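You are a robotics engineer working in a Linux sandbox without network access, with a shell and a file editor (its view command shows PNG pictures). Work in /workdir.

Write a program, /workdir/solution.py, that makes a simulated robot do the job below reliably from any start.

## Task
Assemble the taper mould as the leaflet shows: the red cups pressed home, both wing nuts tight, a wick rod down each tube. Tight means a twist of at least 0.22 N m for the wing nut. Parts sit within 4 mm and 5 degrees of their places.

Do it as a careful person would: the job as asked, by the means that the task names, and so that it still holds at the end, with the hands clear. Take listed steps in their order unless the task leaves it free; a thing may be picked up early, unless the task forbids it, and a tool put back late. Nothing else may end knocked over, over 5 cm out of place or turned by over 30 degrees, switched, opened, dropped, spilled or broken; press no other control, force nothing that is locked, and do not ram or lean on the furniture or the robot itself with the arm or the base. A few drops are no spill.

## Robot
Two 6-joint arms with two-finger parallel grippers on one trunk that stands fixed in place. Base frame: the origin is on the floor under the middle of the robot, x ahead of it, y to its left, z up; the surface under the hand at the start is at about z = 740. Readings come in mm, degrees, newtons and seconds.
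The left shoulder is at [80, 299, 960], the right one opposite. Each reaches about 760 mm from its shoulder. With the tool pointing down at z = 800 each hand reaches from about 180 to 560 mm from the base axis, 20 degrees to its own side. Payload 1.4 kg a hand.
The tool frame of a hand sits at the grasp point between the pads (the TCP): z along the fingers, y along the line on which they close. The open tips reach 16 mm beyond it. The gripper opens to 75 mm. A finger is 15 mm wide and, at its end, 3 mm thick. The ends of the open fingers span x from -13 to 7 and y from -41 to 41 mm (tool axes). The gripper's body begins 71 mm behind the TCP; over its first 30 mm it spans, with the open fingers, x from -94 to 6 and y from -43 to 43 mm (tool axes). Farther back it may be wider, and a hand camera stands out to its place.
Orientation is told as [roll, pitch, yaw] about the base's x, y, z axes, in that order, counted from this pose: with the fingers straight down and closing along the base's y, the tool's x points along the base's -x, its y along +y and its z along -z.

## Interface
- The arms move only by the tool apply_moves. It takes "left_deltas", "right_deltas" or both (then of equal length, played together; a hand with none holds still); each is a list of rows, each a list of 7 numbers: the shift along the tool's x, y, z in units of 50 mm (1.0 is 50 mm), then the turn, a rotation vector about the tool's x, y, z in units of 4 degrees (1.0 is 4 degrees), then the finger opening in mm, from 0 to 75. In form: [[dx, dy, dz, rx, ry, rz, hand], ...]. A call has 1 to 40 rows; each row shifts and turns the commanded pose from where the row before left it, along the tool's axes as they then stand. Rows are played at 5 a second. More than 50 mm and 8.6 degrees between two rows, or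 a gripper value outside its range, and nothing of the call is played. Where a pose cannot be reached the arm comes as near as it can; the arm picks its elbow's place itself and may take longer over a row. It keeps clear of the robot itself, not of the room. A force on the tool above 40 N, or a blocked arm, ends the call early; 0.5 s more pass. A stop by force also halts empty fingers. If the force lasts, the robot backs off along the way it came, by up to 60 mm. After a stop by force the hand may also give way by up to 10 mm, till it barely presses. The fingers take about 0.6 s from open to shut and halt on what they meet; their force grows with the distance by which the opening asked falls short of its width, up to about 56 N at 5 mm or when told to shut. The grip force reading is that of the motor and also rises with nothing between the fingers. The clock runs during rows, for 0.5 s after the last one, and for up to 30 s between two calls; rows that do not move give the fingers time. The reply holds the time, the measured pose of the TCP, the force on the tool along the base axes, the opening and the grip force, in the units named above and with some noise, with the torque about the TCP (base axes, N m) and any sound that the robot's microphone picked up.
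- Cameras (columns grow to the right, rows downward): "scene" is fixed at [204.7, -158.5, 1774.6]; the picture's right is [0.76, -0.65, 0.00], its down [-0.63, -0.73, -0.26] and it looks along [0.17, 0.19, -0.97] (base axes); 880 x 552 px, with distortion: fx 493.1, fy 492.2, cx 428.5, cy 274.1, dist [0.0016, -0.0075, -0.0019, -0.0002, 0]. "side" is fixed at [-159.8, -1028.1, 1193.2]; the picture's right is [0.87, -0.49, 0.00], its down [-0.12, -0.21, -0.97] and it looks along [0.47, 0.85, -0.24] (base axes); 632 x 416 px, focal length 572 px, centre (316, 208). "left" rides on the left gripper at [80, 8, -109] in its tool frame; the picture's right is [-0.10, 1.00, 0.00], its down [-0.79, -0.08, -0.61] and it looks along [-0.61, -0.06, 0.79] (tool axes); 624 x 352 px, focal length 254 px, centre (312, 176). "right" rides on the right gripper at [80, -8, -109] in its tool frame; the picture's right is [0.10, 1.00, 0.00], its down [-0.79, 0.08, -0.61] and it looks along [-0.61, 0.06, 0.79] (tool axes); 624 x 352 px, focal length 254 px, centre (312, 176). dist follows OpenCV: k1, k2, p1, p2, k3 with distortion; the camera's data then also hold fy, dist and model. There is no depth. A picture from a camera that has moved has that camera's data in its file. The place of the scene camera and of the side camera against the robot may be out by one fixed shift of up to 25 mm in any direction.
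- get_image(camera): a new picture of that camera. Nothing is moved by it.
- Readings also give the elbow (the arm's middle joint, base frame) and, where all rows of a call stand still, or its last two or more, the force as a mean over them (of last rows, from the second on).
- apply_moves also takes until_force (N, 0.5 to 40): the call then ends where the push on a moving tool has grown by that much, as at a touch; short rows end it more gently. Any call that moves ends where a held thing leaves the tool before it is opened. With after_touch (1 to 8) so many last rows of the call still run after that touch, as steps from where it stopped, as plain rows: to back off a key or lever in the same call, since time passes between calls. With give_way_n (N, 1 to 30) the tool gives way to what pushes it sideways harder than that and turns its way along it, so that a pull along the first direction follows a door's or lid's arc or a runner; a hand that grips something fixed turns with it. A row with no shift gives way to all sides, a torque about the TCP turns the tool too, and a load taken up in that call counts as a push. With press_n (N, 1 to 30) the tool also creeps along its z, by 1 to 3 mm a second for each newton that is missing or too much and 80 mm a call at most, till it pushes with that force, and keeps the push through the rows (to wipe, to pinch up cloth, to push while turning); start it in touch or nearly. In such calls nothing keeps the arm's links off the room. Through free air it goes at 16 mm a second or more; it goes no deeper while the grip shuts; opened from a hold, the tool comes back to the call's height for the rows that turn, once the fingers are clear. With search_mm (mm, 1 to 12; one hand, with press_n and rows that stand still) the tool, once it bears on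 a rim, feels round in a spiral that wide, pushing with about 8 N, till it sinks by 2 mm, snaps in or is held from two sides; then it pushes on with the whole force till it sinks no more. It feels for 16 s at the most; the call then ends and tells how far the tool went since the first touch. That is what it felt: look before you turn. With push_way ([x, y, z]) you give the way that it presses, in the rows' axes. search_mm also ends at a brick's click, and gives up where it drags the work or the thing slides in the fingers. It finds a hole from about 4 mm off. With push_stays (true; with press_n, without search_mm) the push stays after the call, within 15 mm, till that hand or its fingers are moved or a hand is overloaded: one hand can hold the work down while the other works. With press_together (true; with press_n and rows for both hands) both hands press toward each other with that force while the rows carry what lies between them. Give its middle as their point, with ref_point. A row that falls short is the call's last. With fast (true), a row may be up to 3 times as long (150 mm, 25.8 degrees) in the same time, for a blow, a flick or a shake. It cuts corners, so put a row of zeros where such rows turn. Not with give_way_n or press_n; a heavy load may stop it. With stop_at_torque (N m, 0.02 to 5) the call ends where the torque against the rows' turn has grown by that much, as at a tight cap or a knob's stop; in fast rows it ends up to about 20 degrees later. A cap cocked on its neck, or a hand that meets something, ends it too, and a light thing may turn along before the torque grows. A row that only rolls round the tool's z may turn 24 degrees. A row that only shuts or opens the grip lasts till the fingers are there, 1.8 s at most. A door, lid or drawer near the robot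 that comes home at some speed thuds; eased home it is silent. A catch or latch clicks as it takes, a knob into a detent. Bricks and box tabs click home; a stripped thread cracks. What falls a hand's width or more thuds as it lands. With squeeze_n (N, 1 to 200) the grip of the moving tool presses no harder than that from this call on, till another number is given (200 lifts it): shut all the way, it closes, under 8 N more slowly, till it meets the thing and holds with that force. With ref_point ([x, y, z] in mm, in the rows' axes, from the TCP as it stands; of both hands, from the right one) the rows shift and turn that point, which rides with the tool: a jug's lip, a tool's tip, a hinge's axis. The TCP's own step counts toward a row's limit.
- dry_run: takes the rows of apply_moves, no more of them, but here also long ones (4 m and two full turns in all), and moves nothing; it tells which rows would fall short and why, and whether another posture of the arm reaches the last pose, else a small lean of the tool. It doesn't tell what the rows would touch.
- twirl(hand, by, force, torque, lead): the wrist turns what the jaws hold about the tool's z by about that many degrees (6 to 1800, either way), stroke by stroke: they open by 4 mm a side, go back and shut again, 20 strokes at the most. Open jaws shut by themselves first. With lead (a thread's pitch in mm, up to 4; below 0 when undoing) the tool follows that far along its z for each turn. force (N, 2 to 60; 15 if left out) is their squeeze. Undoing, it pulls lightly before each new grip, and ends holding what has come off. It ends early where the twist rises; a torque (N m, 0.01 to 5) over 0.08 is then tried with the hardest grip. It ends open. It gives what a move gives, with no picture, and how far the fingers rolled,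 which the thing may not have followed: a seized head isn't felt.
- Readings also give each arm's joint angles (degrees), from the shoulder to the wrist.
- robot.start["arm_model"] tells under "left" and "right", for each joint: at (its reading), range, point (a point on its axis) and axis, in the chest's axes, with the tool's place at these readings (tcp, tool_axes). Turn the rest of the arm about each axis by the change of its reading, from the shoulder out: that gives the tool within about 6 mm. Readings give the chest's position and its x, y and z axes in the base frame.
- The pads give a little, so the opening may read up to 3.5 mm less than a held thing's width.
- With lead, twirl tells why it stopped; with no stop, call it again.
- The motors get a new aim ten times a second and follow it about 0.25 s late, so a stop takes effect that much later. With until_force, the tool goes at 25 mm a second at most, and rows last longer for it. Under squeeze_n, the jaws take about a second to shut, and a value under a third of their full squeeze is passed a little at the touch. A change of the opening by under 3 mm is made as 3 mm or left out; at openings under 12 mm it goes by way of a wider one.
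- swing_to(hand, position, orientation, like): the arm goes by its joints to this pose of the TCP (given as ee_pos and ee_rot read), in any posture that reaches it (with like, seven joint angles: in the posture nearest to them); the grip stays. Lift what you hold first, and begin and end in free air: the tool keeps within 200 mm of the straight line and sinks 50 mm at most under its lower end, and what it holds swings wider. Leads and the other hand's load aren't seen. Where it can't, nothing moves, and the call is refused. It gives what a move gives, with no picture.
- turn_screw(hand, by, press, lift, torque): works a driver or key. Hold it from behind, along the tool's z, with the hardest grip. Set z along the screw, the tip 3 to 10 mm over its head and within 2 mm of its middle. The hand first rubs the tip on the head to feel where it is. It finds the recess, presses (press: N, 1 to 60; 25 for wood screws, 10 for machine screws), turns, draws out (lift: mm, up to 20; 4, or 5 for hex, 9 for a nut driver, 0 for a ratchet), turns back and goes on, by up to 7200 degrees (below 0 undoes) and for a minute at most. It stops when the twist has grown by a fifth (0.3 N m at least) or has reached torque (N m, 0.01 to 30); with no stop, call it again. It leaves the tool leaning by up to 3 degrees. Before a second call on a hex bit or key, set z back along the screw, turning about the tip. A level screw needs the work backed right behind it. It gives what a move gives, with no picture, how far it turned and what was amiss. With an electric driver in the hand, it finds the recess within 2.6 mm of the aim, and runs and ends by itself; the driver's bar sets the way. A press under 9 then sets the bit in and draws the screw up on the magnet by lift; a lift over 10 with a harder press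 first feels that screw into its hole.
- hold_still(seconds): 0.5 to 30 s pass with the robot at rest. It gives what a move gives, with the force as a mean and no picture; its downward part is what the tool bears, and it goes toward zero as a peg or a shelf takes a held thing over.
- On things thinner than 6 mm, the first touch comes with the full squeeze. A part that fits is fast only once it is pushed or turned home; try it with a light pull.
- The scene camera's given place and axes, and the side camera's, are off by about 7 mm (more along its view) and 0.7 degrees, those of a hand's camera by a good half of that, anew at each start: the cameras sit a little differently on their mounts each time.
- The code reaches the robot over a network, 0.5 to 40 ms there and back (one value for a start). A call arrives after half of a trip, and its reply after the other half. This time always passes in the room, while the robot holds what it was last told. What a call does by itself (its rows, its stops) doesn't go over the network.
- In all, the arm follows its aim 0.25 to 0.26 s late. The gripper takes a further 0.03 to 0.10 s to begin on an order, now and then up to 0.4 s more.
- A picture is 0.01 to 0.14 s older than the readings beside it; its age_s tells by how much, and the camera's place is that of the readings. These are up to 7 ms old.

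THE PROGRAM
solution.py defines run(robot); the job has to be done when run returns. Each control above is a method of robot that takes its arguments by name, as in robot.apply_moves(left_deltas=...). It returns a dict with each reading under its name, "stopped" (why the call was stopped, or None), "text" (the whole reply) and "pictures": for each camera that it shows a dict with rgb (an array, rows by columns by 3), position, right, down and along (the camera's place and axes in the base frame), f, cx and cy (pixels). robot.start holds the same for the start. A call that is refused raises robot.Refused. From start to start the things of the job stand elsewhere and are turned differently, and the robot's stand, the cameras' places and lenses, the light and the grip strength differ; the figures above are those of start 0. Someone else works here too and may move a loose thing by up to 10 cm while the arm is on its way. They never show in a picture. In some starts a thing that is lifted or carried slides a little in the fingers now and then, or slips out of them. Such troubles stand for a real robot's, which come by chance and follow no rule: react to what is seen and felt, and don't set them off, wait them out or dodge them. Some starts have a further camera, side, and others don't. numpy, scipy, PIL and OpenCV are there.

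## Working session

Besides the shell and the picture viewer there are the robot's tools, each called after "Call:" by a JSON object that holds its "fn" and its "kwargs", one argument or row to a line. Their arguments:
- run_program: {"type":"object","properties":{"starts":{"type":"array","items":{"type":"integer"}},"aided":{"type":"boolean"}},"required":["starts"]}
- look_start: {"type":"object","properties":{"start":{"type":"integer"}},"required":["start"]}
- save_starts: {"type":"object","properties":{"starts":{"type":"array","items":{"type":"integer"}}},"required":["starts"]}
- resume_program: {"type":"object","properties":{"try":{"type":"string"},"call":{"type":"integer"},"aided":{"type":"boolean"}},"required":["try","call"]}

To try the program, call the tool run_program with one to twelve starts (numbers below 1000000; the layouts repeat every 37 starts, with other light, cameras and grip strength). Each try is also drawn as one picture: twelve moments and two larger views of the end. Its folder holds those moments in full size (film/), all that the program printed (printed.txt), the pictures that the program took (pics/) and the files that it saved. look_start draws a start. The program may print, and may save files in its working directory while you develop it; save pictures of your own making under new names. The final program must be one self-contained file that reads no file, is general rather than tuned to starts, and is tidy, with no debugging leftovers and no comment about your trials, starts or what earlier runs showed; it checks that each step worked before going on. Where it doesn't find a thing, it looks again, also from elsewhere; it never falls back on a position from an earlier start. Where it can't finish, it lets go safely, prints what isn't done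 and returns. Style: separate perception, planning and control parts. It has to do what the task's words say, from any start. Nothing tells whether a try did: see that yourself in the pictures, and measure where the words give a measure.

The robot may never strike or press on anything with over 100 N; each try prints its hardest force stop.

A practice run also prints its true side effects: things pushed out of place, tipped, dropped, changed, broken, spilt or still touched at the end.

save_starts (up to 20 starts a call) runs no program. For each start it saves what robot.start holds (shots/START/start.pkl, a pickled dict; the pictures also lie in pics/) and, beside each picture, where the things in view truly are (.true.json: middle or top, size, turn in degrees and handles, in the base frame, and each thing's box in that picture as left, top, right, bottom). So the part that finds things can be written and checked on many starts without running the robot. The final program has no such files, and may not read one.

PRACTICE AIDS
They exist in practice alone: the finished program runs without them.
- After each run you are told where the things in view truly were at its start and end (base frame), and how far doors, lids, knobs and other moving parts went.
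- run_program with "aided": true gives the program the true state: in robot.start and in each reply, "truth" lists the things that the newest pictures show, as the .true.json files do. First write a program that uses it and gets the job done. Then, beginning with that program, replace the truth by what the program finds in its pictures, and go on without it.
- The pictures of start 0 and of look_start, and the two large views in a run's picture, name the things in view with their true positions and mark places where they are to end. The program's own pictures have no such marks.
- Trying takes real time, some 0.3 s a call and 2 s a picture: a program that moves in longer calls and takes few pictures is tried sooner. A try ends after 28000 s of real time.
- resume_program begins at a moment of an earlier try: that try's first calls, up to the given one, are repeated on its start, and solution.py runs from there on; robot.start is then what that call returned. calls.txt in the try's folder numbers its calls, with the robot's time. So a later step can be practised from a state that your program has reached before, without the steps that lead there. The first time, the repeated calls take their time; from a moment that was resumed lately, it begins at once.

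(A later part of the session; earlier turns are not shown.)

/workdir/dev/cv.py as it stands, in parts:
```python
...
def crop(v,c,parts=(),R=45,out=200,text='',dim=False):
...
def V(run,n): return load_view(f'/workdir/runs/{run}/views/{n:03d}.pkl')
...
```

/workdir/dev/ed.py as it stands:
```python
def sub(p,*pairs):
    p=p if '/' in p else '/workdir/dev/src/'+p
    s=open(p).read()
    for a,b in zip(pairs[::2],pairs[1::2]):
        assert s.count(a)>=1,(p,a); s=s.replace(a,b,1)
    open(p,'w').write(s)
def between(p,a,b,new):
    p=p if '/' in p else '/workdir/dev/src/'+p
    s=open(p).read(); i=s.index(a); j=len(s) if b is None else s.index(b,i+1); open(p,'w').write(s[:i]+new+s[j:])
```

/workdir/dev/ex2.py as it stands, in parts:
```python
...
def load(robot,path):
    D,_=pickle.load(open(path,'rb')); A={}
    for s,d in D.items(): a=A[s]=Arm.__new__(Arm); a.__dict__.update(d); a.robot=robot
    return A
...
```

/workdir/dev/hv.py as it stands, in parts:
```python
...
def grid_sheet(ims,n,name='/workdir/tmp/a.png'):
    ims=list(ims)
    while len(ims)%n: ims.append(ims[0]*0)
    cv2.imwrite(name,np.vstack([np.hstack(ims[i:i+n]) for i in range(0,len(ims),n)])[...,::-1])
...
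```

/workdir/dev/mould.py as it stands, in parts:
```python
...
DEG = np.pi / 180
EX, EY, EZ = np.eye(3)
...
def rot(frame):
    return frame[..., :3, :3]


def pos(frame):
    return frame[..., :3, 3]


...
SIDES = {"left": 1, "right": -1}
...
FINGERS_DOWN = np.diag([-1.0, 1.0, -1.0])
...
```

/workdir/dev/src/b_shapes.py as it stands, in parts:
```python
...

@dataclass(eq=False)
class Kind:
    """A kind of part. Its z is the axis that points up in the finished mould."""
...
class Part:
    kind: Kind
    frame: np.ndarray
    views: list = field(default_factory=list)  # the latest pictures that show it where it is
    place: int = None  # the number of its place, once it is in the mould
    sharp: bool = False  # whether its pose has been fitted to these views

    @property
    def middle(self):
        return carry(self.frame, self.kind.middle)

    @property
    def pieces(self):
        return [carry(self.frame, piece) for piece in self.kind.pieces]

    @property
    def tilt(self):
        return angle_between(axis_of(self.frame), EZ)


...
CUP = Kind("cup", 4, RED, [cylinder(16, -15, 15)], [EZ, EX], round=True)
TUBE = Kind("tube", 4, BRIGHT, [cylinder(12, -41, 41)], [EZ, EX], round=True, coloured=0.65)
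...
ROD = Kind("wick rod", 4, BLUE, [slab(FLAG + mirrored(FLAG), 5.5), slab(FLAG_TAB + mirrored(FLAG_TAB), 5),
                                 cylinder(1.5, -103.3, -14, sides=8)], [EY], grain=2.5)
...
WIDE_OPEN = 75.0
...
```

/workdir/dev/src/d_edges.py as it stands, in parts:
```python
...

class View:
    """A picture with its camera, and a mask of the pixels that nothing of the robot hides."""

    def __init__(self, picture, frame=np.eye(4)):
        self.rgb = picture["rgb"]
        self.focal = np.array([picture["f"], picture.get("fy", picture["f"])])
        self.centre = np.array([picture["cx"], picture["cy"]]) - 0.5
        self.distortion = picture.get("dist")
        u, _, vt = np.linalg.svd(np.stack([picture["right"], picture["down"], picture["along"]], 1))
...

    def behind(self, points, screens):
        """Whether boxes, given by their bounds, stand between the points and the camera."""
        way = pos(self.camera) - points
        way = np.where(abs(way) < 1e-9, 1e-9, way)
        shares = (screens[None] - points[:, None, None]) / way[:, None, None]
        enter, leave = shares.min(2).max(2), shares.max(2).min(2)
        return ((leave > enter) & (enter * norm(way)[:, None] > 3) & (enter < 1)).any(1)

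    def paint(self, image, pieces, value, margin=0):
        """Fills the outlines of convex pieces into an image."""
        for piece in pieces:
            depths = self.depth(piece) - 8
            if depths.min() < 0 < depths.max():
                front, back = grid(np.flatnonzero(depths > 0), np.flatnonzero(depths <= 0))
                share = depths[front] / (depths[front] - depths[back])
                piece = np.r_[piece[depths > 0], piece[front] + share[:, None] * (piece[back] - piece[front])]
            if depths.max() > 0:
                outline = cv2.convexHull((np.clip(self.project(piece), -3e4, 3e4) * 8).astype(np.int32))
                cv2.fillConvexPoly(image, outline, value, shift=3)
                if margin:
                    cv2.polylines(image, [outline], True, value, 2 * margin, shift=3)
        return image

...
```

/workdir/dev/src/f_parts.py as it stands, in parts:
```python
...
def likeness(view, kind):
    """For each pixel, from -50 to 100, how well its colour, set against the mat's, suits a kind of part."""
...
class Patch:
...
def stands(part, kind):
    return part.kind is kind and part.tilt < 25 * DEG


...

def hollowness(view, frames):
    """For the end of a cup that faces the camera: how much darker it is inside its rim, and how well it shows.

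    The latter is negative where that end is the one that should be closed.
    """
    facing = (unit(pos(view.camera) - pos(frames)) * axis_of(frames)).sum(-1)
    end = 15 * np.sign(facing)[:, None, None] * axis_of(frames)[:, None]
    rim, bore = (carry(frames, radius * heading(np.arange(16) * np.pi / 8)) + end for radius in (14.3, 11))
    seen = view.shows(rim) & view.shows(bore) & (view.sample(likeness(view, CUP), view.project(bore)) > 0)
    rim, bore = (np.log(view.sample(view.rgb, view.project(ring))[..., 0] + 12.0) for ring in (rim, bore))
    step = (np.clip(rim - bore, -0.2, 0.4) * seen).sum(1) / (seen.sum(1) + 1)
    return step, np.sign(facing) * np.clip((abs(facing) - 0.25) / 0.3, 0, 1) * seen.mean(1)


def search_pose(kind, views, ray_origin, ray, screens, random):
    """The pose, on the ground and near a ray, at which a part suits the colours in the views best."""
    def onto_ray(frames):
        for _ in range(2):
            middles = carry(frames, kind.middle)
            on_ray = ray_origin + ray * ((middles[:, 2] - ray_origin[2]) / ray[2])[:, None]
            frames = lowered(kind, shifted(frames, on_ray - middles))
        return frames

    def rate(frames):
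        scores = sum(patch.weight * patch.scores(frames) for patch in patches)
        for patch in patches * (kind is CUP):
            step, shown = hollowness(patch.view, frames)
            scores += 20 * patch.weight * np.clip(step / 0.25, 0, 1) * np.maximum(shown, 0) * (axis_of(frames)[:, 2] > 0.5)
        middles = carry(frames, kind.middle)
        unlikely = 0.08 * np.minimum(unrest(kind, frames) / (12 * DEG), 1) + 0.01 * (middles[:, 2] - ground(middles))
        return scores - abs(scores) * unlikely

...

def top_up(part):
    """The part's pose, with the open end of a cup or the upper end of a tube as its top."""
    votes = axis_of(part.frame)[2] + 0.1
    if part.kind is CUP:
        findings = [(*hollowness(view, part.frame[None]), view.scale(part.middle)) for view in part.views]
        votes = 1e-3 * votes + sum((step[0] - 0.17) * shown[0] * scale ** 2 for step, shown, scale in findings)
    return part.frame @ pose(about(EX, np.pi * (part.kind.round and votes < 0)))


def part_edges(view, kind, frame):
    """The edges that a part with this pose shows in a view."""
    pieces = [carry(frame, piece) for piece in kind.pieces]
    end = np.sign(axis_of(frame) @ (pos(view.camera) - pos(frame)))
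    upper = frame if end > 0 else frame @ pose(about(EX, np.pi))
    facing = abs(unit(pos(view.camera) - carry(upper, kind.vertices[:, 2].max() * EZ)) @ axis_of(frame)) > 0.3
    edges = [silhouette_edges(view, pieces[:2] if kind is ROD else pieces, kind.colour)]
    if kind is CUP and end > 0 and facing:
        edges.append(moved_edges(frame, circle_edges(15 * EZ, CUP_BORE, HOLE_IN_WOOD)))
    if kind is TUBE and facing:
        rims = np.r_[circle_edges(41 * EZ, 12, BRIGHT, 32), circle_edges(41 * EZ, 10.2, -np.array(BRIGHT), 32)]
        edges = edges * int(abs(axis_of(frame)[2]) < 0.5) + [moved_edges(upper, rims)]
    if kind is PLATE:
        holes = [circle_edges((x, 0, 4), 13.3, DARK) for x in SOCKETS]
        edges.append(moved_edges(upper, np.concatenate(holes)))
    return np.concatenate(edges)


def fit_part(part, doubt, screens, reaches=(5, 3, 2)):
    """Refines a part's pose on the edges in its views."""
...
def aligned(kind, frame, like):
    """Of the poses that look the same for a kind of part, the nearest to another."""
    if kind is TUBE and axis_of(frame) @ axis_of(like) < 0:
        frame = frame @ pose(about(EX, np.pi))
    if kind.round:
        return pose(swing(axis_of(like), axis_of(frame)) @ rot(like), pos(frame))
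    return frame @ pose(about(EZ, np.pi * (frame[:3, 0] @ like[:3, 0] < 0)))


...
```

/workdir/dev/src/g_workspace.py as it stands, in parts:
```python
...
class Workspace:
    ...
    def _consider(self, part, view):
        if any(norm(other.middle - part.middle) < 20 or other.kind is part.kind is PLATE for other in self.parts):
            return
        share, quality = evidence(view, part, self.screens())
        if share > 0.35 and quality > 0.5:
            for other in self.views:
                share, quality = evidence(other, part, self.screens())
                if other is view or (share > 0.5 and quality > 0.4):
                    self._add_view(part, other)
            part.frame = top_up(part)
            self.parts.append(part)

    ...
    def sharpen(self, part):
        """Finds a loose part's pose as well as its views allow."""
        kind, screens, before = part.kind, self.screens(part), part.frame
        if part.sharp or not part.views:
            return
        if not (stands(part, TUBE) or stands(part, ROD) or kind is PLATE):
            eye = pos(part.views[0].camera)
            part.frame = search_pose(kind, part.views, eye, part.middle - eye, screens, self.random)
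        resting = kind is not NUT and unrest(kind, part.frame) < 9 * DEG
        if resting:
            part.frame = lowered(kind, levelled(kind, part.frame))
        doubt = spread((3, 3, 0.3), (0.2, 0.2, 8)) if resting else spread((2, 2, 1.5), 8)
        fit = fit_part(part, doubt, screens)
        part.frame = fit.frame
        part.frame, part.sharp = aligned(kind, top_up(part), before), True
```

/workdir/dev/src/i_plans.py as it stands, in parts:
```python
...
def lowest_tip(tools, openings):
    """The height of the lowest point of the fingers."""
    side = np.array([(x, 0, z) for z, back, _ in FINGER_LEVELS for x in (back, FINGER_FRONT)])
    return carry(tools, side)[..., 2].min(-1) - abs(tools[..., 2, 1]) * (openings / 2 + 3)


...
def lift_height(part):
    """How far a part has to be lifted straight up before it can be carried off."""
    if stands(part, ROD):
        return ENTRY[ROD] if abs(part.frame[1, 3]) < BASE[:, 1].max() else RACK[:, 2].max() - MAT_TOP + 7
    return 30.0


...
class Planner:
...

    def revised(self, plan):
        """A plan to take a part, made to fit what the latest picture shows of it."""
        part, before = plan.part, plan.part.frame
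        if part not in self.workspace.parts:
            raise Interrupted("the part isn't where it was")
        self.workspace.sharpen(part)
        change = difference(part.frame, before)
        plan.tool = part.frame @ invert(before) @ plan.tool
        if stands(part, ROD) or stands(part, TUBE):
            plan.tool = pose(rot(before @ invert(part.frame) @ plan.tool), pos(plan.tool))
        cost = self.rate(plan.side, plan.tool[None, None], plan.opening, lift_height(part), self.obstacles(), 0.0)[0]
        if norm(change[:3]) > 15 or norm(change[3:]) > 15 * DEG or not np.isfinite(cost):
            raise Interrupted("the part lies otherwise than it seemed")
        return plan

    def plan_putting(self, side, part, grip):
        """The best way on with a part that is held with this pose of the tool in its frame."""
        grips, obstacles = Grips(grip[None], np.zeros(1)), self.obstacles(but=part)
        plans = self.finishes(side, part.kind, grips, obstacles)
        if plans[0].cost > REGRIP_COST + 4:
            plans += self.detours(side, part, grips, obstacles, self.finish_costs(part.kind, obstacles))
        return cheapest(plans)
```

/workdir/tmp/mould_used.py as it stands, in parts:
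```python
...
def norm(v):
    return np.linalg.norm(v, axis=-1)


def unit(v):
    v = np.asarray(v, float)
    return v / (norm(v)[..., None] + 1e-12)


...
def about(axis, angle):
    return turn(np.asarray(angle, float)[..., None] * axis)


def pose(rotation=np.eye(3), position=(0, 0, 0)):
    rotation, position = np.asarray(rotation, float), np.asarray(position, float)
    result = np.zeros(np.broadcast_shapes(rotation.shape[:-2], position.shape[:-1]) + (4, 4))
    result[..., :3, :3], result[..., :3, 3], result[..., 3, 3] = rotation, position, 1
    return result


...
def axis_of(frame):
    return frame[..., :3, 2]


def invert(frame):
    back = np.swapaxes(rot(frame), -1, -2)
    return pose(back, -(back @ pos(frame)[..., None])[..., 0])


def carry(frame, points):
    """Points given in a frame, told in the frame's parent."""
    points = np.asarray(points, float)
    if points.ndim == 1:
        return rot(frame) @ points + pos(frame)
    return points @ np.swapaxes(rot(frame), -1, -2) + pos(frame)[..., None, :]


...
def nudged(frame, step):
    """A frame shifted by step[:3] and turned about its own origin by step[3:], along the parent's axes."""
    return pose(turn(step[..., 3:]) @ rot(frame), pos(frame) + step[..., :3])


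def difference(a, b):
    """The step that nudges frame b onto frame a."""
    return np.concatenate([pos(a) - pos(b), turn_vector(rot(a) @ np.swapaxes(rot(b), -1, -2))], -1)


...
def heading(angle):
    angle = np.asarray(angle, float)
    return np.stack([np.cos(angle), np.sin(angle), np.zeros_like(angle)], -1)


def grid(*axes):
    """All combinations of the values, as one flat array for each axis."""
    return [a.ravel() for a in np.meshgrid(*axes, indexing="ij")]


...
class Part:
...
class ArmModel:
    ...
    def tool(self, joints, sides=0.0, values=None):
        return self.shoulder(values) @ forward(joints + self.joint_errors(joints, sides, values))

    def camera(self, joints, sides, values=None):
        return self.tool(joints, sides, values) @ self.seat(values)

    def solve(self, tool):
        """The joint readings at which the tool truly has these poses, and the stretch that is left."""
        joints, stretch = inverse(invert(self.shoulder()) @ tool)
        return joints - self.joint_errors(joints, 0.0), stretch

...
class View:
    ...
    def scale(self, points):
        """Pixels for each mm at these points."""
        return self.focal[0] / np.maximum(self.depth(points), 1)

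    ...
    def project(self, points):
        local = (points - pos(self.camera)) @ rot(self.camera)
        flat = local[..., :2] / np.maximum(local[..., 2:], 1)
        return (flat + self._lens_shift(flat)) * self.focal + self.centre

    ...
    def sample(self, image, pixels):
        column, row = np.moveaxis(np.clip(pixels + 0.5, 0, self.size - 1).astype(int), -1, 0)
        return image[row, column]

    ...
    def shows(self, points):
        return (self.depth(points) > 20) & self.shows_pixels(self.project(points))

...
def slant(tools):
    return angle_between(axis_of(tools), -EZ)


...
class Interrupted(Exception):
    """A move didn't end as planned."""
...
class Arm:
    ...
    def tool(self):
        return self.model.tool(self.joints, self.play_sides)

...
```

```bash
cd /workdir && cat dev/cv.py dev/hv.py dev/lg.sh dev/ed.py; ls runs; ls runs/013_start25/views | wc -l; grep -n "cup" runs/013_start25/log.txt | head -40
```

```text
"""crop views round a point or truth kind: cv.py run x y z R n n n"""
from hv import *
def crop(v,c,parts=(),R=45,out=200,text='',dim=False):
    p=v.project(np.array(c,float)); k=out/(2*R*v.scale(np.array(c,float)))
    M=np.array([[k,0,out/2-k*p[0]],[0,k,out/2-k*p[1]]]); src=v.rgb.copy()
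    if dim: src[v.free==0]//=2
    im=cv2.warpAffine(src,M,(out,out),flags=cv2.INTER_CUBIC)
    for kind,frame in parts:
        e=part_edges(v,kind,frame); q=v.project(e[:,0])@M[:,:2].T+M[:,2]
        for a in q.round().astype(int):
            if (a>=0).all() and (a<out).all(): im[a[1],a[0]]=(0,255,255)
    cv2.putText(im,text,(2,12),0,.4,(255,255,0)); return im
def V(run,n): return load_view(f'/workdir/runs/{run}/views/{n:03d}.pkl')
if __name__=='__main__':
    run=sys.argv[1]; *c,R=map(float,sys.argv[2:6])
    grid_sheet([crop(V(run,int(n)),c,R=R,text=n) for n in sys.argv[6:]],min(7,len(sys.argv)-6))
"""show held views: hv.py run n n n"""
from harness import *
def heldview(w,fit=True,scale=2):
    im=cv2.resize(w.rgb,None,fx=scale,fy=scale,interpolation=cv2.INTER_CUBIC)
    if w.hold:
        kind,grip=w.hold; c=copy.copy(w); c.camera=w.seat
        e=part_edges(c,kind,invert(grip)); e=e[~c.behind(e[:,0],bounds(finger_pieces(w.width)+HAND_BODY))]
        for a in ((c.project(e[:,0])+.5)*scale).astype(int): cv2.circle(im,tuple(a.tolist()),1,(0,255,255),-1)
    return im
def grid_sheet(ims,n,name='/workdir/tmp/a.png'):
    ims=list(ims)
    while len(ims)%n: ims.append(ims[0]*0)
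    cv2.imwrite(name,np.vstack([np.hstack(ims[i:i+n]) for i in range(0,len(ims),n)])[...,::-1])
if __name__=='__main__':
    ims=[]
    for a in sys.argv[1:]:
        if not a.isdigit(): run=a; continue
        w=load_view(f'/workdir/runs/{run}/views/{int(a):03d}.pkl'); im=heldview(w)[160:560,424:824].copy(); cv2.putText(im,a,(2,14),0,.5,(255,255,0)); ims.append(im)
    grid_sheet(ims,min(4,len(ims)))
#!/bin/bash
# lg.sh run from to [pattern]
grep -E "${4:-sunk|pressed|settled|INTERR|!!|PUT|TAKE|let go|held|Error}" /workdir/runs/$1/log.txt | sed -E 's/cpu[0-9.]+ //; s/ M \[[^]]*\]//; s/ tyaw -?[0-9]+//; s/ n=[0-9]+//; s/ +/ /g; s/\[ /[/g' | awk -v a=$2 -v b=$3 '$1>=a && $1<=b' | cut -c1-${W:-165}
def sub(p,*pairs):
    p=p if '/' in p else '/workdir/dev/src/'+p
    s=open(p).read()
    for a,b in zip(pairs[::2],pairs[1::2]):
        assert s.count(a)>=1,(p,a); s=s.replace(a,b,1)
    open(p,'w').write(s)
def between(p,a,b,new):
    p=p if '/' in p else '/workdir/dev/src/'+p
    s=open(p).read(); i=s.index(a); j=len(s) if b is None else s.index(b,i+1); open(p,'w').write(s[:i]+new+s[j:])
003_start0
004_start0
004_start1
004_start2
004_start3
005_start0
006_start0
007_start1
008_start10
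009_start10
010_start10
010_start21
010_start25
011_start10
011_start21
012_start10
012_start21
012_start47
013_start10
013_start21
013_start25
014_start21
45
17:  34   71 TAKE right cup [-91.  -58.4 768.1] tilt 0 err [-0.   0.6  0.1] ttilt 0 tyaw 148 cost 0.6 slant 0 open 48
19:  36   74   revised cup [-90.8 -58.5 768.2] tilt 0 err [0.2 0.5 0.2] ttilt 0 tyaw 148
21:  38   76   revised cup [-90.8 -58.5 768.3] tilt 0 err [0.2 0.5 0.3] ttilt 0 tyaw 148
24:  43   85   look16 r 142/169 s3 m[ 0.2 -0.4 -0.1] cpu0.2 hf 37/99 s8 d[-1.2 -1.   1.5  0.1 -3.2  0. ] held cup [-91.2 -57.9 768.2] tilt 0 err [-0.2  1.1  0.2] ttilt 0 tyaw 149 n=34124
27:  46   89   look17 r 212/243 s0 m[ 0.  -0.   0.1] cpu0.1 hf 37/99 s3 d[-0.7  0.2  1.3  0.1 -1.9 -0. ] held cup [ -0.7 -25.3 801.1] tilt 0 err [0.3 0.7 0.1] ttilt 0 tyaw 146 n=34124
29:  51   98   look18 r 208/237 s2 m[-0.3  0.3 -0.1] cpu0.1 hf 33/99 s2 d[-0.5  0.1  1.   0.1 -1.7  0. ] held cup [  0.4 -26.6 797.8] tilt 0 err [ 0.4  0.4 -0.2] ttilt 0 tyaw 146 n=34124
33:  59  111   let go cup [ -1.1 -24.2 782. ] tilt 0 err [-1.1  1.8  0. ] ttilt 0 tyaw 146 tcp [ -1.3 -24.6 802.5] sl 0 F [ 0.4  1.2 -0.1] M [ 1  3 -1] w 41.9 g 0
36:  62  118 TAKE left cup [-93.8  87.1 767.7] tilt 0 err [ 0.2  0.1 -0.3] ttilt 0 tyaw -139 cost 0.6 slant 0 open 48
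38:  64  123   revised cup [-93.8  86.9 767.8] tilt 0 err [ 0.2 -0.1 -0.2] ttilt 0 tyaw -139
40:  66  125   revised cup [-93.9  86.9 767.8] tilt 0 err [ 0.1 -0.1 -0.2] ttilt 0 tyaw -139
43:  71  135   look22 l 102/110 s1 m[ 0.  -0.1  0.1] cpu0.3 hf 23/107 s5 d[-1.4  0.   1.6 -0.2 -2.5  0. ] held cup [-94.5  86.2 767.8] tilt 0 err [ 0.5  0.2 -0.2] ttilt 0 tyaw -139 n=24124
46:  74  140   look23 l 157/179 s5 m[-0.5  0.1 -0.3] cpu0.3 hf 77/113 s1 d[ 0.1  0.1  0.1 -0.7 -1.8 -0. ] held cup [ -1.2  76.8 800.8] tilt 0 err [ 0.8 -0.2 -0.2] ttilt 0 tyaw -151 n=24124
48:  79  148   look24 l 145/163 s1 m[-0.2 -0.   0.1] cpu0.4 hf 80/116 s7 d[ 2.2  0.  -2.1  0.2 -0.  -0. ] held cup [ -1.   78.5 793.2] tilt 0 err [ 1.  -0.5 -0.8] ttilt 0 tyaw -151 n=24124
50:  84  158   look25 l 148/165 s3 m[-0.1  0.3 -0.2] cpu0.3 hf 74/115 s2 d[ 0.6  0.1 -0.7 -0.5 -1.7  0.1] held cup [ -0.8  77.1 796. ] tilt 0 err [ 0.2 -0.9 -1. ] ttilt 0 tyaw -151 n=24124
54:  89  167   let go cup [  0.8  77.4 781.2] tilt 0 err [ 0.8 -0.6 -0.8] ttilt 0 tyaw -151 tcp [ -0.1  78.7 798.2] sl 1 F [-0.1 -0.1  0.6] M [-1  0 -1] w 42.1 g 0
57:  91  168 TAKE left cup [-26.6 221.  767.9] tilt 0 err [ 0.4 -0.  -0.1] ttilt 0 tyaw 145 cost 1.0 slant 8 open 48
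59:  93  172   revised cup [-26.7 221.  767.7] tilt 0 err [ 0.3  0.  -0.3] ttilt 0 tyaw 145
61:  95  174   revised cup [-26.7 221.1 767.8] tilt 0 err [ 0.3  0.1 -0.2] ttilt 0 tyaw 145
64: 100  184   look29 l 115/155 s1 m[0.  0.1 0.1] cpu0.3 hf 59/109 s11 d[-1.6  1.   2.1 -1.  -2.9  0.1] held cup [-26.6 221.4 767.9] tilt 0 err [ 0.4 -0.6 -0.1] ttilt 0 tyaw 145 n=14124
67: 103  190   look30 l 175/192 s3 m[-0.1  0.1  0.5] cpu0.2 hf 30/111 s8 d[-1.6  0.8  2.  -0.4 -2.3 -0. ] held cup [  0.9  28.  802.1] tilt 0 err [ 0.9  0.  -0.9] ttilt 0 tyaw 156 n=14124
69: 108  198   look31 l 159/176 s3 m[-0.4  0.  -0. ] cpu0.2 hf 30/115 s0 d[ 0.5  0.1  0.2 -0.2 -0.1 -0.1] held cup [ -0.2  26.6 793. ] tilt 0 err [0.8 0.6 0. ] ttilt 0 tyaw 156 n=14124
71: 112  205   look32 l 166/184 s6 m[-0.7 -0.3 -0.2] cpu0.2 hf 27/112 s1 d[-0.5  0.   0.9 -0.3 -1.1  0. ] held cup [ -0.2  26.3 796.5] tilt 0 err [0.8 0.3 0.5] ttilt 1 tyaw 155 n=14124
75: 120  218   let go cup [  1.4  27.  781.6] tilt 1 err [ 1.4  1.  -0.4] ttilt 0 tyaw 156 tcp [  0.5  26.5 801.2] sl 7 F [ 2.  -1.1  0.3] M [4 0 0] w 42.1 g 0
78: 122  220 TAKE left cup [-182.3   65.8  756. ] tilt 90 err [-0.3 -0.2  0. ] ttilt 90 tyaw -88 cost 24.5 slant 38 open 48
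80: 124  223   revised cup [-182.4   65.9  756.2] tilt 90 err [-0.4 -0.1  0.2] ttilt 90 tyaw -88
82: 126  224   revised cup [-182.4   65.9  756.2] tilt 90 err [-0.4 -0.1  0.2] ttilt 90 tyaw -88
85: 131  234   look36 l 31/31 s3 m[-0. -0.  0.] cpu0.0 hf 47/78 s2 d[-0.3 -0.3  1.2  0.2 -0.8 -0.2] held cup [-182.3   63.8  756.2] tilt 90 err [-0.3 -0.2  0.2] ttilt 90 tyaw -87 n=04124
88: 134  242   look37 l 100/112 s6 m[ 0.5 -0.1 -0.4] cpu0.2 hf 38/65 s3 d[-1.  -0.2  1.9 -0.1 -0.9  0.2] held cup [-91.9 105.1 796.1] tilt 90 err [-0.9  0.1  1.1] ttilt 90 tyaw 150 n=05124
91: 137  248   let go cup [-90.8 103.2 769.7] tilt 90 err [-1.8 -0.8  0.7] ttilt 90 tyaw 150 tcp [-88.  107.7 781.6] sl 38 F [-0.5  0.4 -0.2] M [0 0 3] w 41.9 g 0
93: 138  249 TAKE left cup [-90.8 103.2 769. ] tilt 90 err [-1.8 -0.8 -0. ] ttilt 90 tyaw 150 cost 14.1 slant 22 open 48
97: 140  253 TAKE left cup [-88.5 105.9 768.8] tilt 90 err [ 0.5  1.9 -0.2] ttilt 90 tyaw 150 cost 5.4 slant 45 open 48
99: 142  256   revised cup [-89.3 104.  768.4] tilt 90 err [-0.3  0.  -0.6] ttilt 90 tyaw 150
101: 144  259   revised cup [-89.4 104.  768.1] tilt 90 err [-0.4 -0.  -0.9] ttilt 90 tyaw 150
104: 148  266   look41 l 79/84 s6 m[-0.2 -0.5 -0.5] cpu0.2 hf 48/85 s5 d[ 0.9  0.9  1.5 -0.2 -0.7  0.2] held cup [-86.1 101.9 768. ] tilt 90 err [-0.1 -1.1 -1. ] ttilt 90 tyaw 152 n=04124
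107: 151  274   look42 l 110/147 s3 m[-0.1 -0.3  0.2] cpu0.3 hf 39/85 s5 d[0.8 1.1 1.2 0.  0.4 0.1] held cup [ -2.8 -77.4 802.9] tilt 0 err [1.2 0.6 0.9] ttilt 178 tyaw 175 n=04124
109: 156  283   look43 l 108/134 s4 m[0.3 0.2 0.5] cpu0.3 hf 43/85 s9 d[ 0.9  1.3  1.7  1.   0.4 -0.9] held cup [ -1.5 -78.8 795.8] tilt 0 err [0.5 0.2 0.8] ttilt 177 tyaw 175 n=04124
111: 161  292   look44 l 103/125 s4 m[ 0.  -0.3  0.4] cpu0.3 hf 44/86 s11 d[ 1.8  1.3  1.4  0.9 -2.2 -0.8] held cup [ -1.3 -76.5 794.4] tilt 1 err [1.7 0.5 1.4] ttilt 177 tyaw 175 n=04124
```

```bash
cd /workdir/dev && cat > t20.py <<'E'
from cv import *
ims=[]
run='013_start25'
for n in range(45):
    v=V(run,n)
    for k,c,yaw,tilt in v.truth:
        if k is CUP and (80<tilt<100 or tilt>150) and v.shows(c[None])[0] or (k is CUP and n>35 and tilt>80):
            ims.append(crop(v,c,R=30,out=150,text=f'{n} {v.scale(c):.1f}'))
print(len(ims))
grid_sheet(ims,8)
E
python3 t20.py; cat t14.py | head -60
```

```text
23
import sys,time; sys.path.insert(0,'/workdir/dev')
from data import *
np.set_printoptions(precision=1,suppress=True,linewidth=200)
NAME={'cup':CUP,'tube':TUBE,'nut':NUT,'rod':ROD,'plate':PLATE}
def kind_of(t): return next((k for n,k in NAME.items() if n in t['name']),None)
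def centre(p):
    V=p.kind.vertices; return carry(p.frame,(V.min(0)+V.max(0))/2)
def compare(W,T,views=None,tol=12):
    left=list(W.parts); out=[]; errs=[]
    for t in T:
        k=kind_of(t)
        if not k: continue
        c=[p for p in left if p.kind is k and norm(centre(p)-t['c'])<tol]
        if c:
            p=c[0]; left.remove(p); errs.append((k.name,centre(p)-t['c'],p.tilt/DEG,t['tilt'],p))
        elif views is None or any(v.shows(t['c']+(41*EZ if k is TUBE and t['tilt']<5 else 45*EZ if k is ROD else 0)) for v in views): out.append(f"miss {k.name}{t['c'].astype(int)}/{t['tilt']}")
    out+=[f"false {p.kind.name}{centre(p).astype(int)}/{p.tilt/DEG:.0f} q{evidence(p.views[0],p,W.screens(p))[1]:.2f}" for p in left]
    return out,errs
def prep(v):
    v.mat_colour,v.likenesses=None,{}
    for sh,q in zip(getattr(v,'arms',[]),getattr(v,'q',[])):
        pts,_,tool=chain(q); v.hide(link_pieces(sh,pts)+[carry(sh@tool,p) for p in hand_pieces(75)+camera_pieces(pose(position=(80,0,-109)))],4)
    return v
if __name__=='__main__':
    SV=pickle.load(open('/workdir/tmp/sv.pkl','rb')); E=[]
    for s,v in SV:
        t0=time.time(); W=Workspace(SV[s][1].B,np.random.default_rng(0)); W.prepare(prep(v),'scene'); W.take_in(v)
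        out,errs=compare(W,truth(s),[v]); E+=errs
        print(s,f'{time.time()-t0:.1f}s',W.leaflet[0][[0,2]].mean(0)[:2] if W.leaflet else None,*out)
    for k in KINDS:
        e=np.array([x[1] for x in E if x[0]==k.name]); print(k.name,len(e),e.mean(0),e.std(0),abs(e).max(0),'tilt bad',sum(abs(x[2]-x[3])>25 for x in E if x[0]==k.name))
```

View /workdir/tmp/a.png

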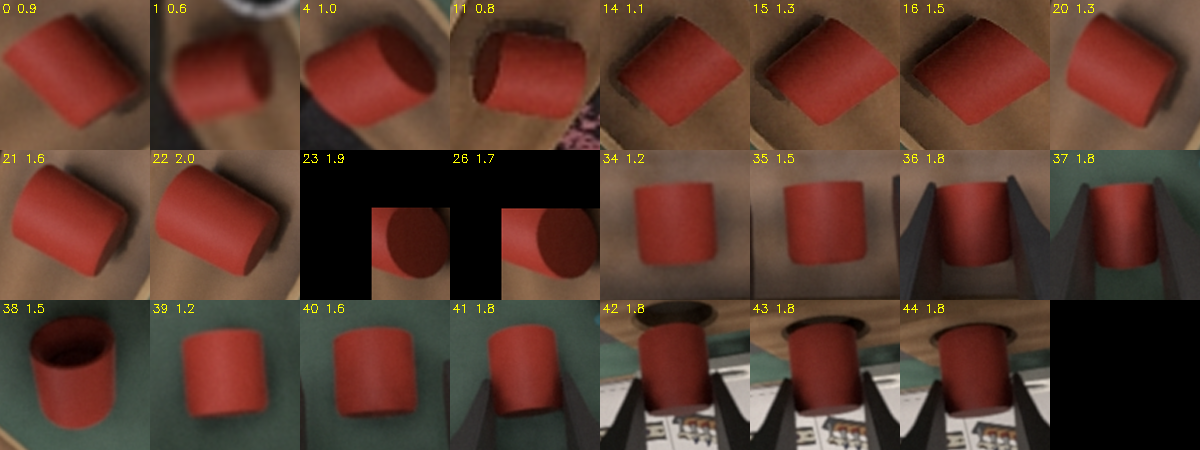

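```bash
cd /workdir/dev && cat > t21.py <<'E'
from cv import *
import glob
def feat(view,frame):
    facing=unit(pos(view.camera)-pos(frame))@axis_of(frame)
    end=15*np.sign(facing)*EZ
    pts=np.concatenate([r*heading(np.arange(n)*2*np.pi/n) for r,n in((3,4),(7,10),(10.5,16))])+end
    P=carry(frame,pts); seen=view.shows(P)
    L=np.log(cv2.GaussianBlur(view.rgb[...,0],(0,0),0.7)+12.)
    b=view.sample(L,view.project(P)); rim=view.sample(L,view.project(carry(frame,14.3*heading(np.arange(16)*np.pi/8)+end)))
    return facing,seen.mean(),b.std(),np.median(rim)-b.mean(),np.subtract(*np.percentile(b,[85,15]))
R=[]
for run in ['013_start25','013_start10','013_start21','012_start47']:
    for n in range(len(glob.glob(f'/workdir/runs/{run}/views/*'))):
        v=V(run,n)
        for k,f,pl in v.parts:
            if k is CUP and pl is None and v.shows(pos(f)[None])[0]:
                T=[t for t in v.truth if t[0] is CUP and norm(t[1]-pos(f))<8]
                if not T: continue
                p=Part(CUP,f,[v]); 
                if T[0][3]<5: f=pose(position=T[0][1])
                else: f=pose(rot(f),T[0][1])
                x=feat(v,f)
                if abs(x[0])>.25 and x[1]>.9:
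                    R.append((T[0][3],v.scale(pos(f)),*x))
                    if T[0][3]>20: print(run,n,np.round(R[-1],2).tolist())
R=np.array(R); U=R[R[:,0]<5]
np.set_printoptions(precision=2)
for lo,hi in((0,.8),(.8,1.2),(1.2,3)):
    u=U[(U[:,1]>lo)&(U[:,1]<hi)]; print(lo,len(u),np.percentile(u[:,4:],[0,5,50,100],axis=0).T.tolist().__repr__()[:0],np.percentile(u[:,4:],[0,5,50,100],axis=0).T)
E
python3 t21.py
```

```text
013_start25 1 [90.0, 0.56, -0.41, 1.0, 0.14, 0.17, 0.29]
013_start25 4 [90.0, 0.99, -0.51, 1.0, 0.12, 0.24, 0.24]
013_start25 11 [90.0, 0.75, -0.35, 1.0, 0.1, 0.19, 0.22]
013_start25 22 [90.0, 1.96, 0.26, 1.0, 0.1, 0.21, 0.18]
013_start25 23 [90.0, 1.85, 0.64, 1.0, 0.07, 0.1, 0.16]
013_start25 26 [90.0, 1.75, 0.63, 1.0, 0.08, 0.12, 0.17]
013_start25 38 [90.0, 1.46, 0.62, 1.0, 0.3, 0.3, 0.66]
013_start21 6 [90.0, 0.76, -0.53, 1.0, 0.1, 0.19, 0.22]
013_start21 7 [90.0, 0.48, -0.85, 1.0, 0.1, 0.21, 0.21]
013_start21 12 [90.0, 0.49, -0.73, 1.0, 0.11, 0.2, 0.24]
013_start21 13 [90.0, 0.49, -0.84, 1.0, 0.1, 0.2, 0.23]
013_start21 14 [90.0, 0.89, -0.32, 1.0, 0.08, 0.07, 0.18]
013_start21 15 [90.0, 1.04, -0.36, 1.0, 0.09, 0.06, 0.2]
013_start21 28 [90.0, 1.42, -0.31, 1.0, 0.1, 0.04, 0.21]
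013_start21 29 [90.0, 1.71, -0.37, 1.0, 0.08, 0.11, 0.18]
013_start21 30 [90.0, 1.92, -0.42, 1.0, 0.07, 0.1, 0.16]
0 25  [[ 0.08  0.08  0.13  0.62]
 [-0.04  0.2   0.36  0.77]
 [ 0.16  0.18  0.29  1.4 ]]
0.8 43  [[ 0.1   0.11  0.15  0.49]
 [-0.09  0.4   0.54  0.77]
 [ 0.22  0.23  0.32  0.58]]
1.2 27  [[0.11 0.12 0.17 0.37]
 [0.49 0.54 0.62 0.76]
 [0.25 0.26 0.39 0.76]]
```

```bash
cd /workdir/dev && cat > t22.py <<'E'
from cv import *
ims=[]
for run,n in [('013_start25',4),('013_start25',11),('013_start25',23),('013_start25',38),('013_start21',6),('013_start21',15),('013_start21',30),('013_start21',31)]:
    v=V(run,n)
    for k,f,pl in v.parts+([(v.hold[0],v.tool@invert(v.hold[1]),None)] if v.hold else []):
        if k is CUP and abs(f[2,2])<.5:
            im=crop(v,pos(f),[(k,f)],R=28,out=280,text=f'{run} {n}'); ims.append(np.clip(im.astype(int)*2,0,255).astype(np.uint8))
grid_sheet(ims,4)
E
python3 t22.py
```

```text
(no output)
```

View /workdir/tmp/a.png

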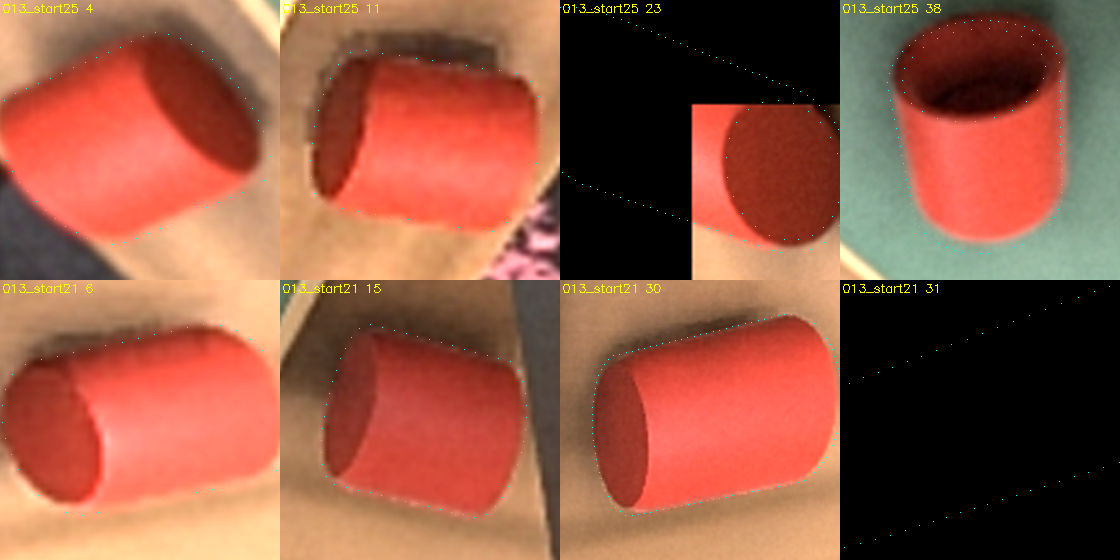

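```bash
cd /workdir/dev && cat > t22.py <<'E'
from cv import *
np.set_printoptions(precision=2)
for run,n in [('013_start25',4),('013_start25',23),('013_start25',38),('013_start21',30)]:
    v=V(run,n)
    for k,f,pl in v.parts:
        if k is CUP and abs(f[2,2])<.5:
            T=[t for t in v.truth if t[0] is CUP and norm(t[1]-pos(f))<8]; print(pos(f),T[0][1])
            end=15*np.sign(unit(pos(v.camera)-pos(f))@axis_of(f))*EZ
            for r in (3,7,10.5,14.3): print(r,v.sample(v.rgb,v.project(carry(f,r*heading(np.arange(16)*np.pi/8)+end)))[:,0])
E
python3 t22.py
```

```text
[-182.31   65.05  756.  ] [-182.   66.  756.]
3 [69 69 67 66 63 63 61 60 60 58 63 62 63 65 67 67]
7 [72 71 72 69 64 62 57 54 54 56 59 60 64 67 68 70]
10.5 [76 81 73 67 63 57 55 51 47 49 54 58 63 67 74 83]
14.3 [148 119 109  80  60  54  50  51  50  54  58  82 104 113 125 142]
[-182.36   65.75  755.43] [-182.   66.  756.]
3 [68 69 70 68 68 66 68 64 63 64 64 66 67 67 68 67]
7 [70 73 71 69 70 69 66 62 62 61 61 63 63 67 69 69]
10.5 [76 76 75 74 73 69 68 60 58 55 58 61 60 67 69 72]
14.3 [125 135 123 120  99  81  76  62  49  46  40  48  57  68  72  95]
[-90.82 103.17 769.  ] [-89. 104. 769.]
3 [15 16 16 19 23 26 28 34 35 36 36 36 29 27 19 18]
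7 [22 21 17 17 24 31 42 45 49 53 49 43 35 27 13 20]
10.5 [27 32 24 15 27 35 46 52 54 56 55 47 43 31 22 35]
14.3 [121 111  97  68  47  44  48  55  51  58  51  40  42  83 108 126]
[157.   409.69 755.86] [158. 410. 756.]
3 [77 78 77 77 74 73 72 74 73 73 74 75 75 77 77 76]
7 [80 77 76 78 75 70 65 66 68 68 72 73 74 77 77 79]
10.5 [83 81 79 75 74 74 65 63 61 59 66 70 75 80 82 82]
14.3 [132 115  96  72  68  66  61  53  54  56  55  65  90 109 127 129]
```

```bash
cd /workdir/dev && sed -i 's/return facing,seen.mean(),b.std(),np.median(rim)-b.mean(),np.subtract(\*np.percentile(b,\[85,15\]))/return facing,seen.mean(),np.percentile(rim,30)-np.percentile(b,15),np.percentile(rim,15)-np.percentile(b,10)/; s/L=np.log(cv2.GaussianBlur(view.rgb\[...,0\],(0,0),0.7)+12.)/L=np.log(view.rgb[...,0]+12.)/; s/if T\[0\]\[3\]<5: f=pose(position=T\[0\]\[1\])/if T[0][3]<5: pass/; s/else: f=pose(rot(f),T\[0\]\[1\])//' t21.py && python3 t21.py
```

```text
013_start25 1 [90.0, 0.56, -0.41, 1.0, 0.11, -0.03]
013_start25 4 [90.0, 0.98, -0.51, 1.0, 0.02, -0.03]
013_start25 11 [90.0, 0.75, -0.35, 1.0, -0.04, -0.09]
013_start25 22 [90.0, 1.96, 0.27, 1.0, -0.02, -0.21]
013_start25 23 [90.0, 1.85, 0.64, 1.0, -0.01, -0.18]
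013_start25 26 [90.0, 1.74, 0.63, 1.0, -0.01, -0.25]
013_start25 38 [90.0, 1.45, 0.63, 1.0, 0.63, 0.62]
013_start21 6 [90.0, 0.76, -0.53, 1.0, -0.03, -0.17]
013_start21 7 [90.0, 0.48, -0.85, 1.0, 0.25, 0.16]
013_start21 12 [90.0, 0.49, -0.74, 1.0, 0.2, 0.05]
013_start21 13 [90.0, 0.49, -0.84, 1.0, 0.09, -0.03]
013_start21 14 [90.0, 0.9, -0.32, 1.0, -0.04, -0.11]
013_start21 15 [90.0, 1.04, -0.36, 1.0, -0.02, -0.21]
013_start21 28 [90.0, 1.43, -0.31, 1.0, -0.02, -0.13]
013_start21 29 [90.0, 1.72, -0.37, 1.0, -0.05, -0.11]
013_start21 30 [90.0, 1.93, -0.41, 1.0, -0.03, -0.13]
0 25  [[ 0.14  0.28  0.46  1.11]
 [-0.32  0.16  0.37  0.87]]
0.8 43  [[-0.03  0.07  0.63  1.15]
 [-0.08 -0.04  0.55  0.86]]
1.2 27  [[0.55 0.63 0.75 1.12]
 [0.53 0.59 0.71 0.93]]
```

```bash
cd /workdir && python3 -c "
import json
T=json.load(open('shots/10/pics/000_scene.true.json'))
T=T['things'] if isinstance(T,dict) else T
for t in T: print({k:v for k,v in t.items() if k!='box'})
" | cut -c1-200; ls runs/013_start10; cat runs/013_start10/printed.txt | tail -30 | cut -c1-250
```

```text
{'name': 'mould tube', 'centre': [316.0, 139.0, 794.0], 'size': [24.0, 24.0, 82.0], 'yaw': -107.0, 'tilt': 0, 'foot_top_z': [753.0, 835.0]}
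{'name': 'wick rod', 'centre': [364.0, -289.0, 810.0], 'size': [30.0, 6.0, 114.0], 'yaw': -90.0, 'tilt': 1, 'foot_top_z': [753.0, 867.0]}
{'name': 'mould tube', 'centre': [420.0, 390.0, 794.0], 'size': [24.0, 24.0, 82.0], 'yaw': 165.0, 'tilt': 0, 'foot_top_z': [753.0, 835.0]}
{'name': 'wick rod', 'centre': [434.0, -290.0, 810.0], 'size': [30.0, 6.0, 114.0], 'yaw': -90.0, 'tilt': 1, 'foot_top_z': [753.0, 867.0]}
{'name': 'mould tube', 'centre': [327.0, 198.0, 794.0], 'size': [24.0, 24.0, 82.0], 'yaw': -40.0, 'tilt': 0, 'foot_top_z': [753.0, 835.0]}
{'name': 'wick rod', 'centre': [504.0, -290.0, 810.0], 'size': [30.0, 6.0, 114.0], 'yaw': -90.0, 'tilt': 1, 'foot_top_z': [753.0, 867.0]}
{'name': 'mould tube', 'centre': [467.0, 391.0, 794.0], 'size': [24.0, 24.0, 82.0], 'yaw': -138.0, 'tilt': 0, 'foot_top_z': [753.0, 835.0]}
{'name': 'wick rod', 'centre': [576.0, -290.0, 810.0], 'size': [30.0, 6.0, 114.0], 'yaw': -90.0, 'tilt': 1, 'foot_top_z': [753.0, 867.0]}
{'name': 'guide plate', 'centre': [587.0, 30.0, 771.0], 'size': [300.0, 44.0, 8.0], 'yaw': -90.0, 'tilt': 0, 'foot_top_z': [767.0, 775.0]}
{'name': 'tip cup', 'centre': [326.0, 260.0, 768.0], 'size': [32.0, 32.0, 30.0], 'yaw': -70.0, 'tilt': 0, 'foot_top_z': [753.0, 783.0]}
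{'name': 'tip cup', 'centre': [371.0, -63.0, 768.0], 'size': [32.0, 32.0, 30.0], 'yaw': -24.0, 'tilt': 0, 'foot_top_z': [753.0, 783.0]}
{'name': 'tip cup', 'centre': [616.0, 292.0, 768.0], 'size': [32.0, 32.0, 30.0], 'yaw': -66.0, 'tilt': 0, 'foot_top_z': [753.0, 783.0]}
{'name': 'tip cup', 'centre': [363.0, 81.0, 768.0], 'size': [32.0, 32.0, 30.0], 'yaw': -9.0, 'tilt': 0, 'foot_top_z': [753.0, 783.0]}
{'name': 'wing nut', 'centre': [435.0, -241.0, 760.0], 'size': [38.0, 17.0, 21.0], 'yaw': 135.0, 'tilt': 119, 'foot_top_z': [747.0, 772.0]}
{'name': 'wing nut', 'centre': [504.0, -230.0, 760.0], 'size': [38.0, 17.0, 21.0], 'yaw': 17.0, 'tilt': 119, 'foot_top_z': [747.0, 772.0]}
{'name': 'mould base', 'centre': [460.0, 30.0, 812.0], 'size': [300.0, 80.0, 118.0], 'yaw': -90.0, 'tilt': 0, 'foot_top_z': [753.0, 871.0]}
calls.txt
ck
film
film.png
log.txt
mould_used.py
pics
printed.txt
rec.pkl
solution.py
views
```

```bash
cd /workdir/dev && cat > e1.py <<'E'
from ed import *
between('f_parts.py','def hollowness','def search_pose','''def hollowness(view, frames):
    """For the end of a cup that faces the camera: how much darker it is inside its rim, and how well it shows.

    The latter is negative where that end is the one that should be closed.
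    """
    facing = (unit(pos(view.camera) - pos(frames)) * axis_of(frames)).sum(-1)
    end = 15 * np.sign(facing)[:, None, None] * axis_of(frames)[:, None]
    spokes = heading(np.arange(16) * np.pi / 8)
    rim, bore = (carry(frames, ring) + end for ring in (14.3 * spokes, np.r_[10.5 * spokes, 6 * spokes[::2]]))
    seen = (view.shows(rim) & (view.sample(likeness(view, CUP), view.project(rim)) > 0)).mean(1)
    rim, bore = (np.log(view.sample(view.rgb, view.project(ring))[..., 0] + 12.0) for ring in (rim, bore))
    step = np.percentile(rim, 30, axis=1) - np.percentile(bore, 15, axis=1)
    return np.clip(step / 0.5, 0, 1), np.sign(facing) * np.clip((abs(facing) - 0.25) / 0.3, 0, 1) * seen ** 2


''')
sub('f_parts.py','np.clip(step / 0.25, 0, 1) * np.maximum','step * np.maximum')
between('f_parts.py','def top_up','def part_edges','''def turn_top_up(part):
    """Makes the open end of a cup, or the upper end of a tube, its top."""
    votes = axis_of(part.frame)[2] + 0.1
    if part.kind is CUP:
        findings = [(*hollowness(view, part.frame[None]), view.scale(part.middle)) for view in part.views]
        seen = sum((2 * step[0] - 1) * shown[0] * scale ** 2 for step, shown, scale in findings)
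        votes = 1e-3 * votes + (seen if abs(seen) > part.assurance else part.assurance)
        part.assurance = min(abs(votes), 1.0)
    part.frame = part.frame @ pose(about(EX, np.pi * (part.kind.round and votes < 0)))


''')
sub('f_parts.py','if kind is TUBE and axis_of(frame) @ axis_of(like) < 0:','if kind.round and axis_of(frame) @ axis_of(like) < 0:')
sub('b_shapes.py','''fitted to these views
''','''fitted to these views
    assurance: float = 0.0  # how sure it is which end of a cup is the open one, up to 1
''')
sub('g_workspace.py','part.frame = top_up(part)','turn_top_up(part)',
'''        fit = fit_part(part, doubt, screens)
        part.frame = fit.frame
        part.frame, part.sharp = aligned(kind, top_up(part), before), True''',
'''        part.frame = aligned(kind, part.frame, before)
        part.frame, part.sharp = aligned(kind, fit_part(part, doubt, screens).frame, before), True
        if kind is CUP:
            turn_top_up(part)''')
between('d_edges.py','    def behind','    def paint','''    def behind(self, points, screens):
        return screened(points, pos(self.camera), screens)

''')
sub('d_edges.py','''class View:''','''def screened(points, eyes, screens):
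    """Whether boxes, given by their bounds, stand between the points and the eyes."""
    way = eyes - points
    way = np.where(abs(way) < 1e-9, 1e-9, way)
    shares = (screens - points[..., None, None, :]) / way[:, None, None]
    enter, leave = shares.min(2).max(2), shares.max(2).min(2)
    return ((leave > enter) & (enter * norm(way)[:, None] > 3) & (enter < 1)).any(1)


class View:''')
between('i_plans.py','    def revised','    def plan_putting','''    def revised(self, plan):
        """A plan to take a part, made to fit what the latest picture shows of it."""
        part, before = plan.part, plan.part.frame
        if part not in self.workspace.parts:
            raise Interrupted("the part isn't where it was")
        self.workspace.sharpen(part)
        change, ideal = difference(part.frame, before), part.frame @ invert(before) @ plan.tool
        tools = np.stack([ideal, pose(rot(plan.tool), pos(ideal))])[int(stands(part, ROD)):]
        costs = self.rate(plan.side, tools[None], plan.opening, lift_height(part), self.obstacles(), 0.0)[0]
        slight = norm(change[:3]) < 2.5 and norm(change[3:]) < 8 * DEG
        if norm(change[:3]) > 15 or norm(change[3:]) > 15 * DEG or not (slight or np.isfinite(costs).any()):
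            raise Interrupted("the part lies otherwise than it seemed")
        plan.tool = tools[0 if costs[0] < costs[-1] + 0.5 else -1]
        plan.grip = displaced(plan.grip, ideal, plan.tool)
        return plan

    def viewpoint(self, point, poorness, screens, sides=SIDES):
        """The side and the joints for a close look at a point; poorness rates the directions to the camera."""
        yaw, skew, tilt, distance = grid(np.arange(0, 360, 15) * DEG, np.array([-25, 0, 25]) * DEG,
                                         np.arange(-45, 46, 15) * DEG, [175, 220, 290])
        rotations = about(EZ, yaw) @ about(EX, skew) @ about(EY, tilt) @ FINGERS_DOWN
        obstacles, best = self.obstacles(), (np.inf, None, None)
        for side in sides:
            seat = self.models[side].seat()
            tools = pose(rotations, point) @ pose(position=-carry(seat, distance[:, None] * (0, -0.1, 1)))
            eyes = pos(tools @ seat)
            costs = poorness(unit(eyes - point)) + 20 * screened(point, eyes, screens) + distance / 50
            costs += np.where(lowest_tip(tools, WIDE_OPEN) > point[2] + 15, (slant(tools) / (45 * DEG)) ** 2, np.inf)
            cost, row = self.rate(side, tools[:, None], WIDE_OPEN, 10, obstacles, costs[:, None], keep=20)
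            best = min(best, (cost[0], side, self.models[side].solve(tools[row[0]])[0]), key=lambda entry: entry[0])
        return best[1:]

''')
sub('i_plans.py','''@dataclass
class Taking:''','''def displaced(grip, meant, actual):
    """The grip that results from another tool pose than was meant; the fingers centre the part and square it."""
    return grip @ nudged(np.eye(4), difference(invert(meant) @ actual, np.eye(4)) * (1, 0, 1, 0, 1, 0))


@dataclass
class Taking:''')
E
python3 e1.py && python3 build.py && python3 t14.py | tail -44 | cut -c1-170
```

```text
2058 lines
0 0.9s [228.2 -64.1]
1 0.9s [223.2 104.1]
2 0.8s [ 213.2 -120.1] miss tube[-13 264 794]/0
3 0.9s [228.2  -0.1] miss tube[-89 170 794]/0
4 0.8s [233.2  40. ] miss tube[ 30 347 794]/0
5 0.8s [228.2 104.3] miss cup[-77 -86 768]/0
6 0.9s [203.2 -16.1]
7 0.8s [ 223.2 -120.3]
8 0.8s [228.2 -47.7]
9 1.0s [213.2 -63.7]
10 0.9s [218.2 -63.7]
11 0.9s [233.2  39.7]
12 0.8s [218.2   0. ]
13 1.0s [228.2  79.7] miss tube[-192  173  752]/90
14 0.8s [203.2   8. ]
15 1.0s [228.2 -48. ]
16 1.0s [228.2  -8.1]
17 0.8s [223.2 -16.1]
18 1.0s [213.2  96.1]
19 0.7s [233.2 -80.1]
20 0.9s [198.2 -48. ]
21 0.8s [193.2  40. ] miss tube[-108   73  794]/0
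22 0.8s [213.2 -64. ]
23 0.7s [ 193.2 -128. ]
24 0.8s [203.2   8. ]
25 0.7s [228.2 -71.9]
26 0.8s [238.2  47.7] miss cup[-72 102 768]/0
27 0.8s [238.2 -16.3] miss wick rod[ -96 -320  810]/1
28 0.9s [238.2  40.4]
29 0.9s [233.2  40. ]
30 0.8s [233.2  39.6]
31 0.9s [233.2 -63.9] miss tube[156 298 794]/0 false tube[ 113 -139  765]/90 q0.82
32 1.0s [ 208.2 -104.1]
33 0.9s [223.2   7.9]
34 0.9s [208.2 -23.7] miss tube[  7 373 794]/0
35 0.8s [ 228.2 -104.3]
36 1.0s [238.2  56.4]
guide plate 36 [0. 0. 0.] [0. 0. 0.] [0. 0. 0.] tilt bad 0
cup 133 [ 0.2 -0.1 -0. ] [0.7 0.6 0.5] [2.8 1.8 5. ] tilt bad 2
wick rod 142 [ 0.   0.3 -0. ] [0.  0.5 0. ] [0. 1. 0.] tilt bad 0
wing nut 69 [0.2 0.2 0.3] [1.8 1.7 1.4] [9.7 7.3 6.2] tilt bad 7
tube 122 [ 0.1 -0.1  0. ] [1.  0.8 0. ] [5.3 3.6 0. ] tilt bad 0
```

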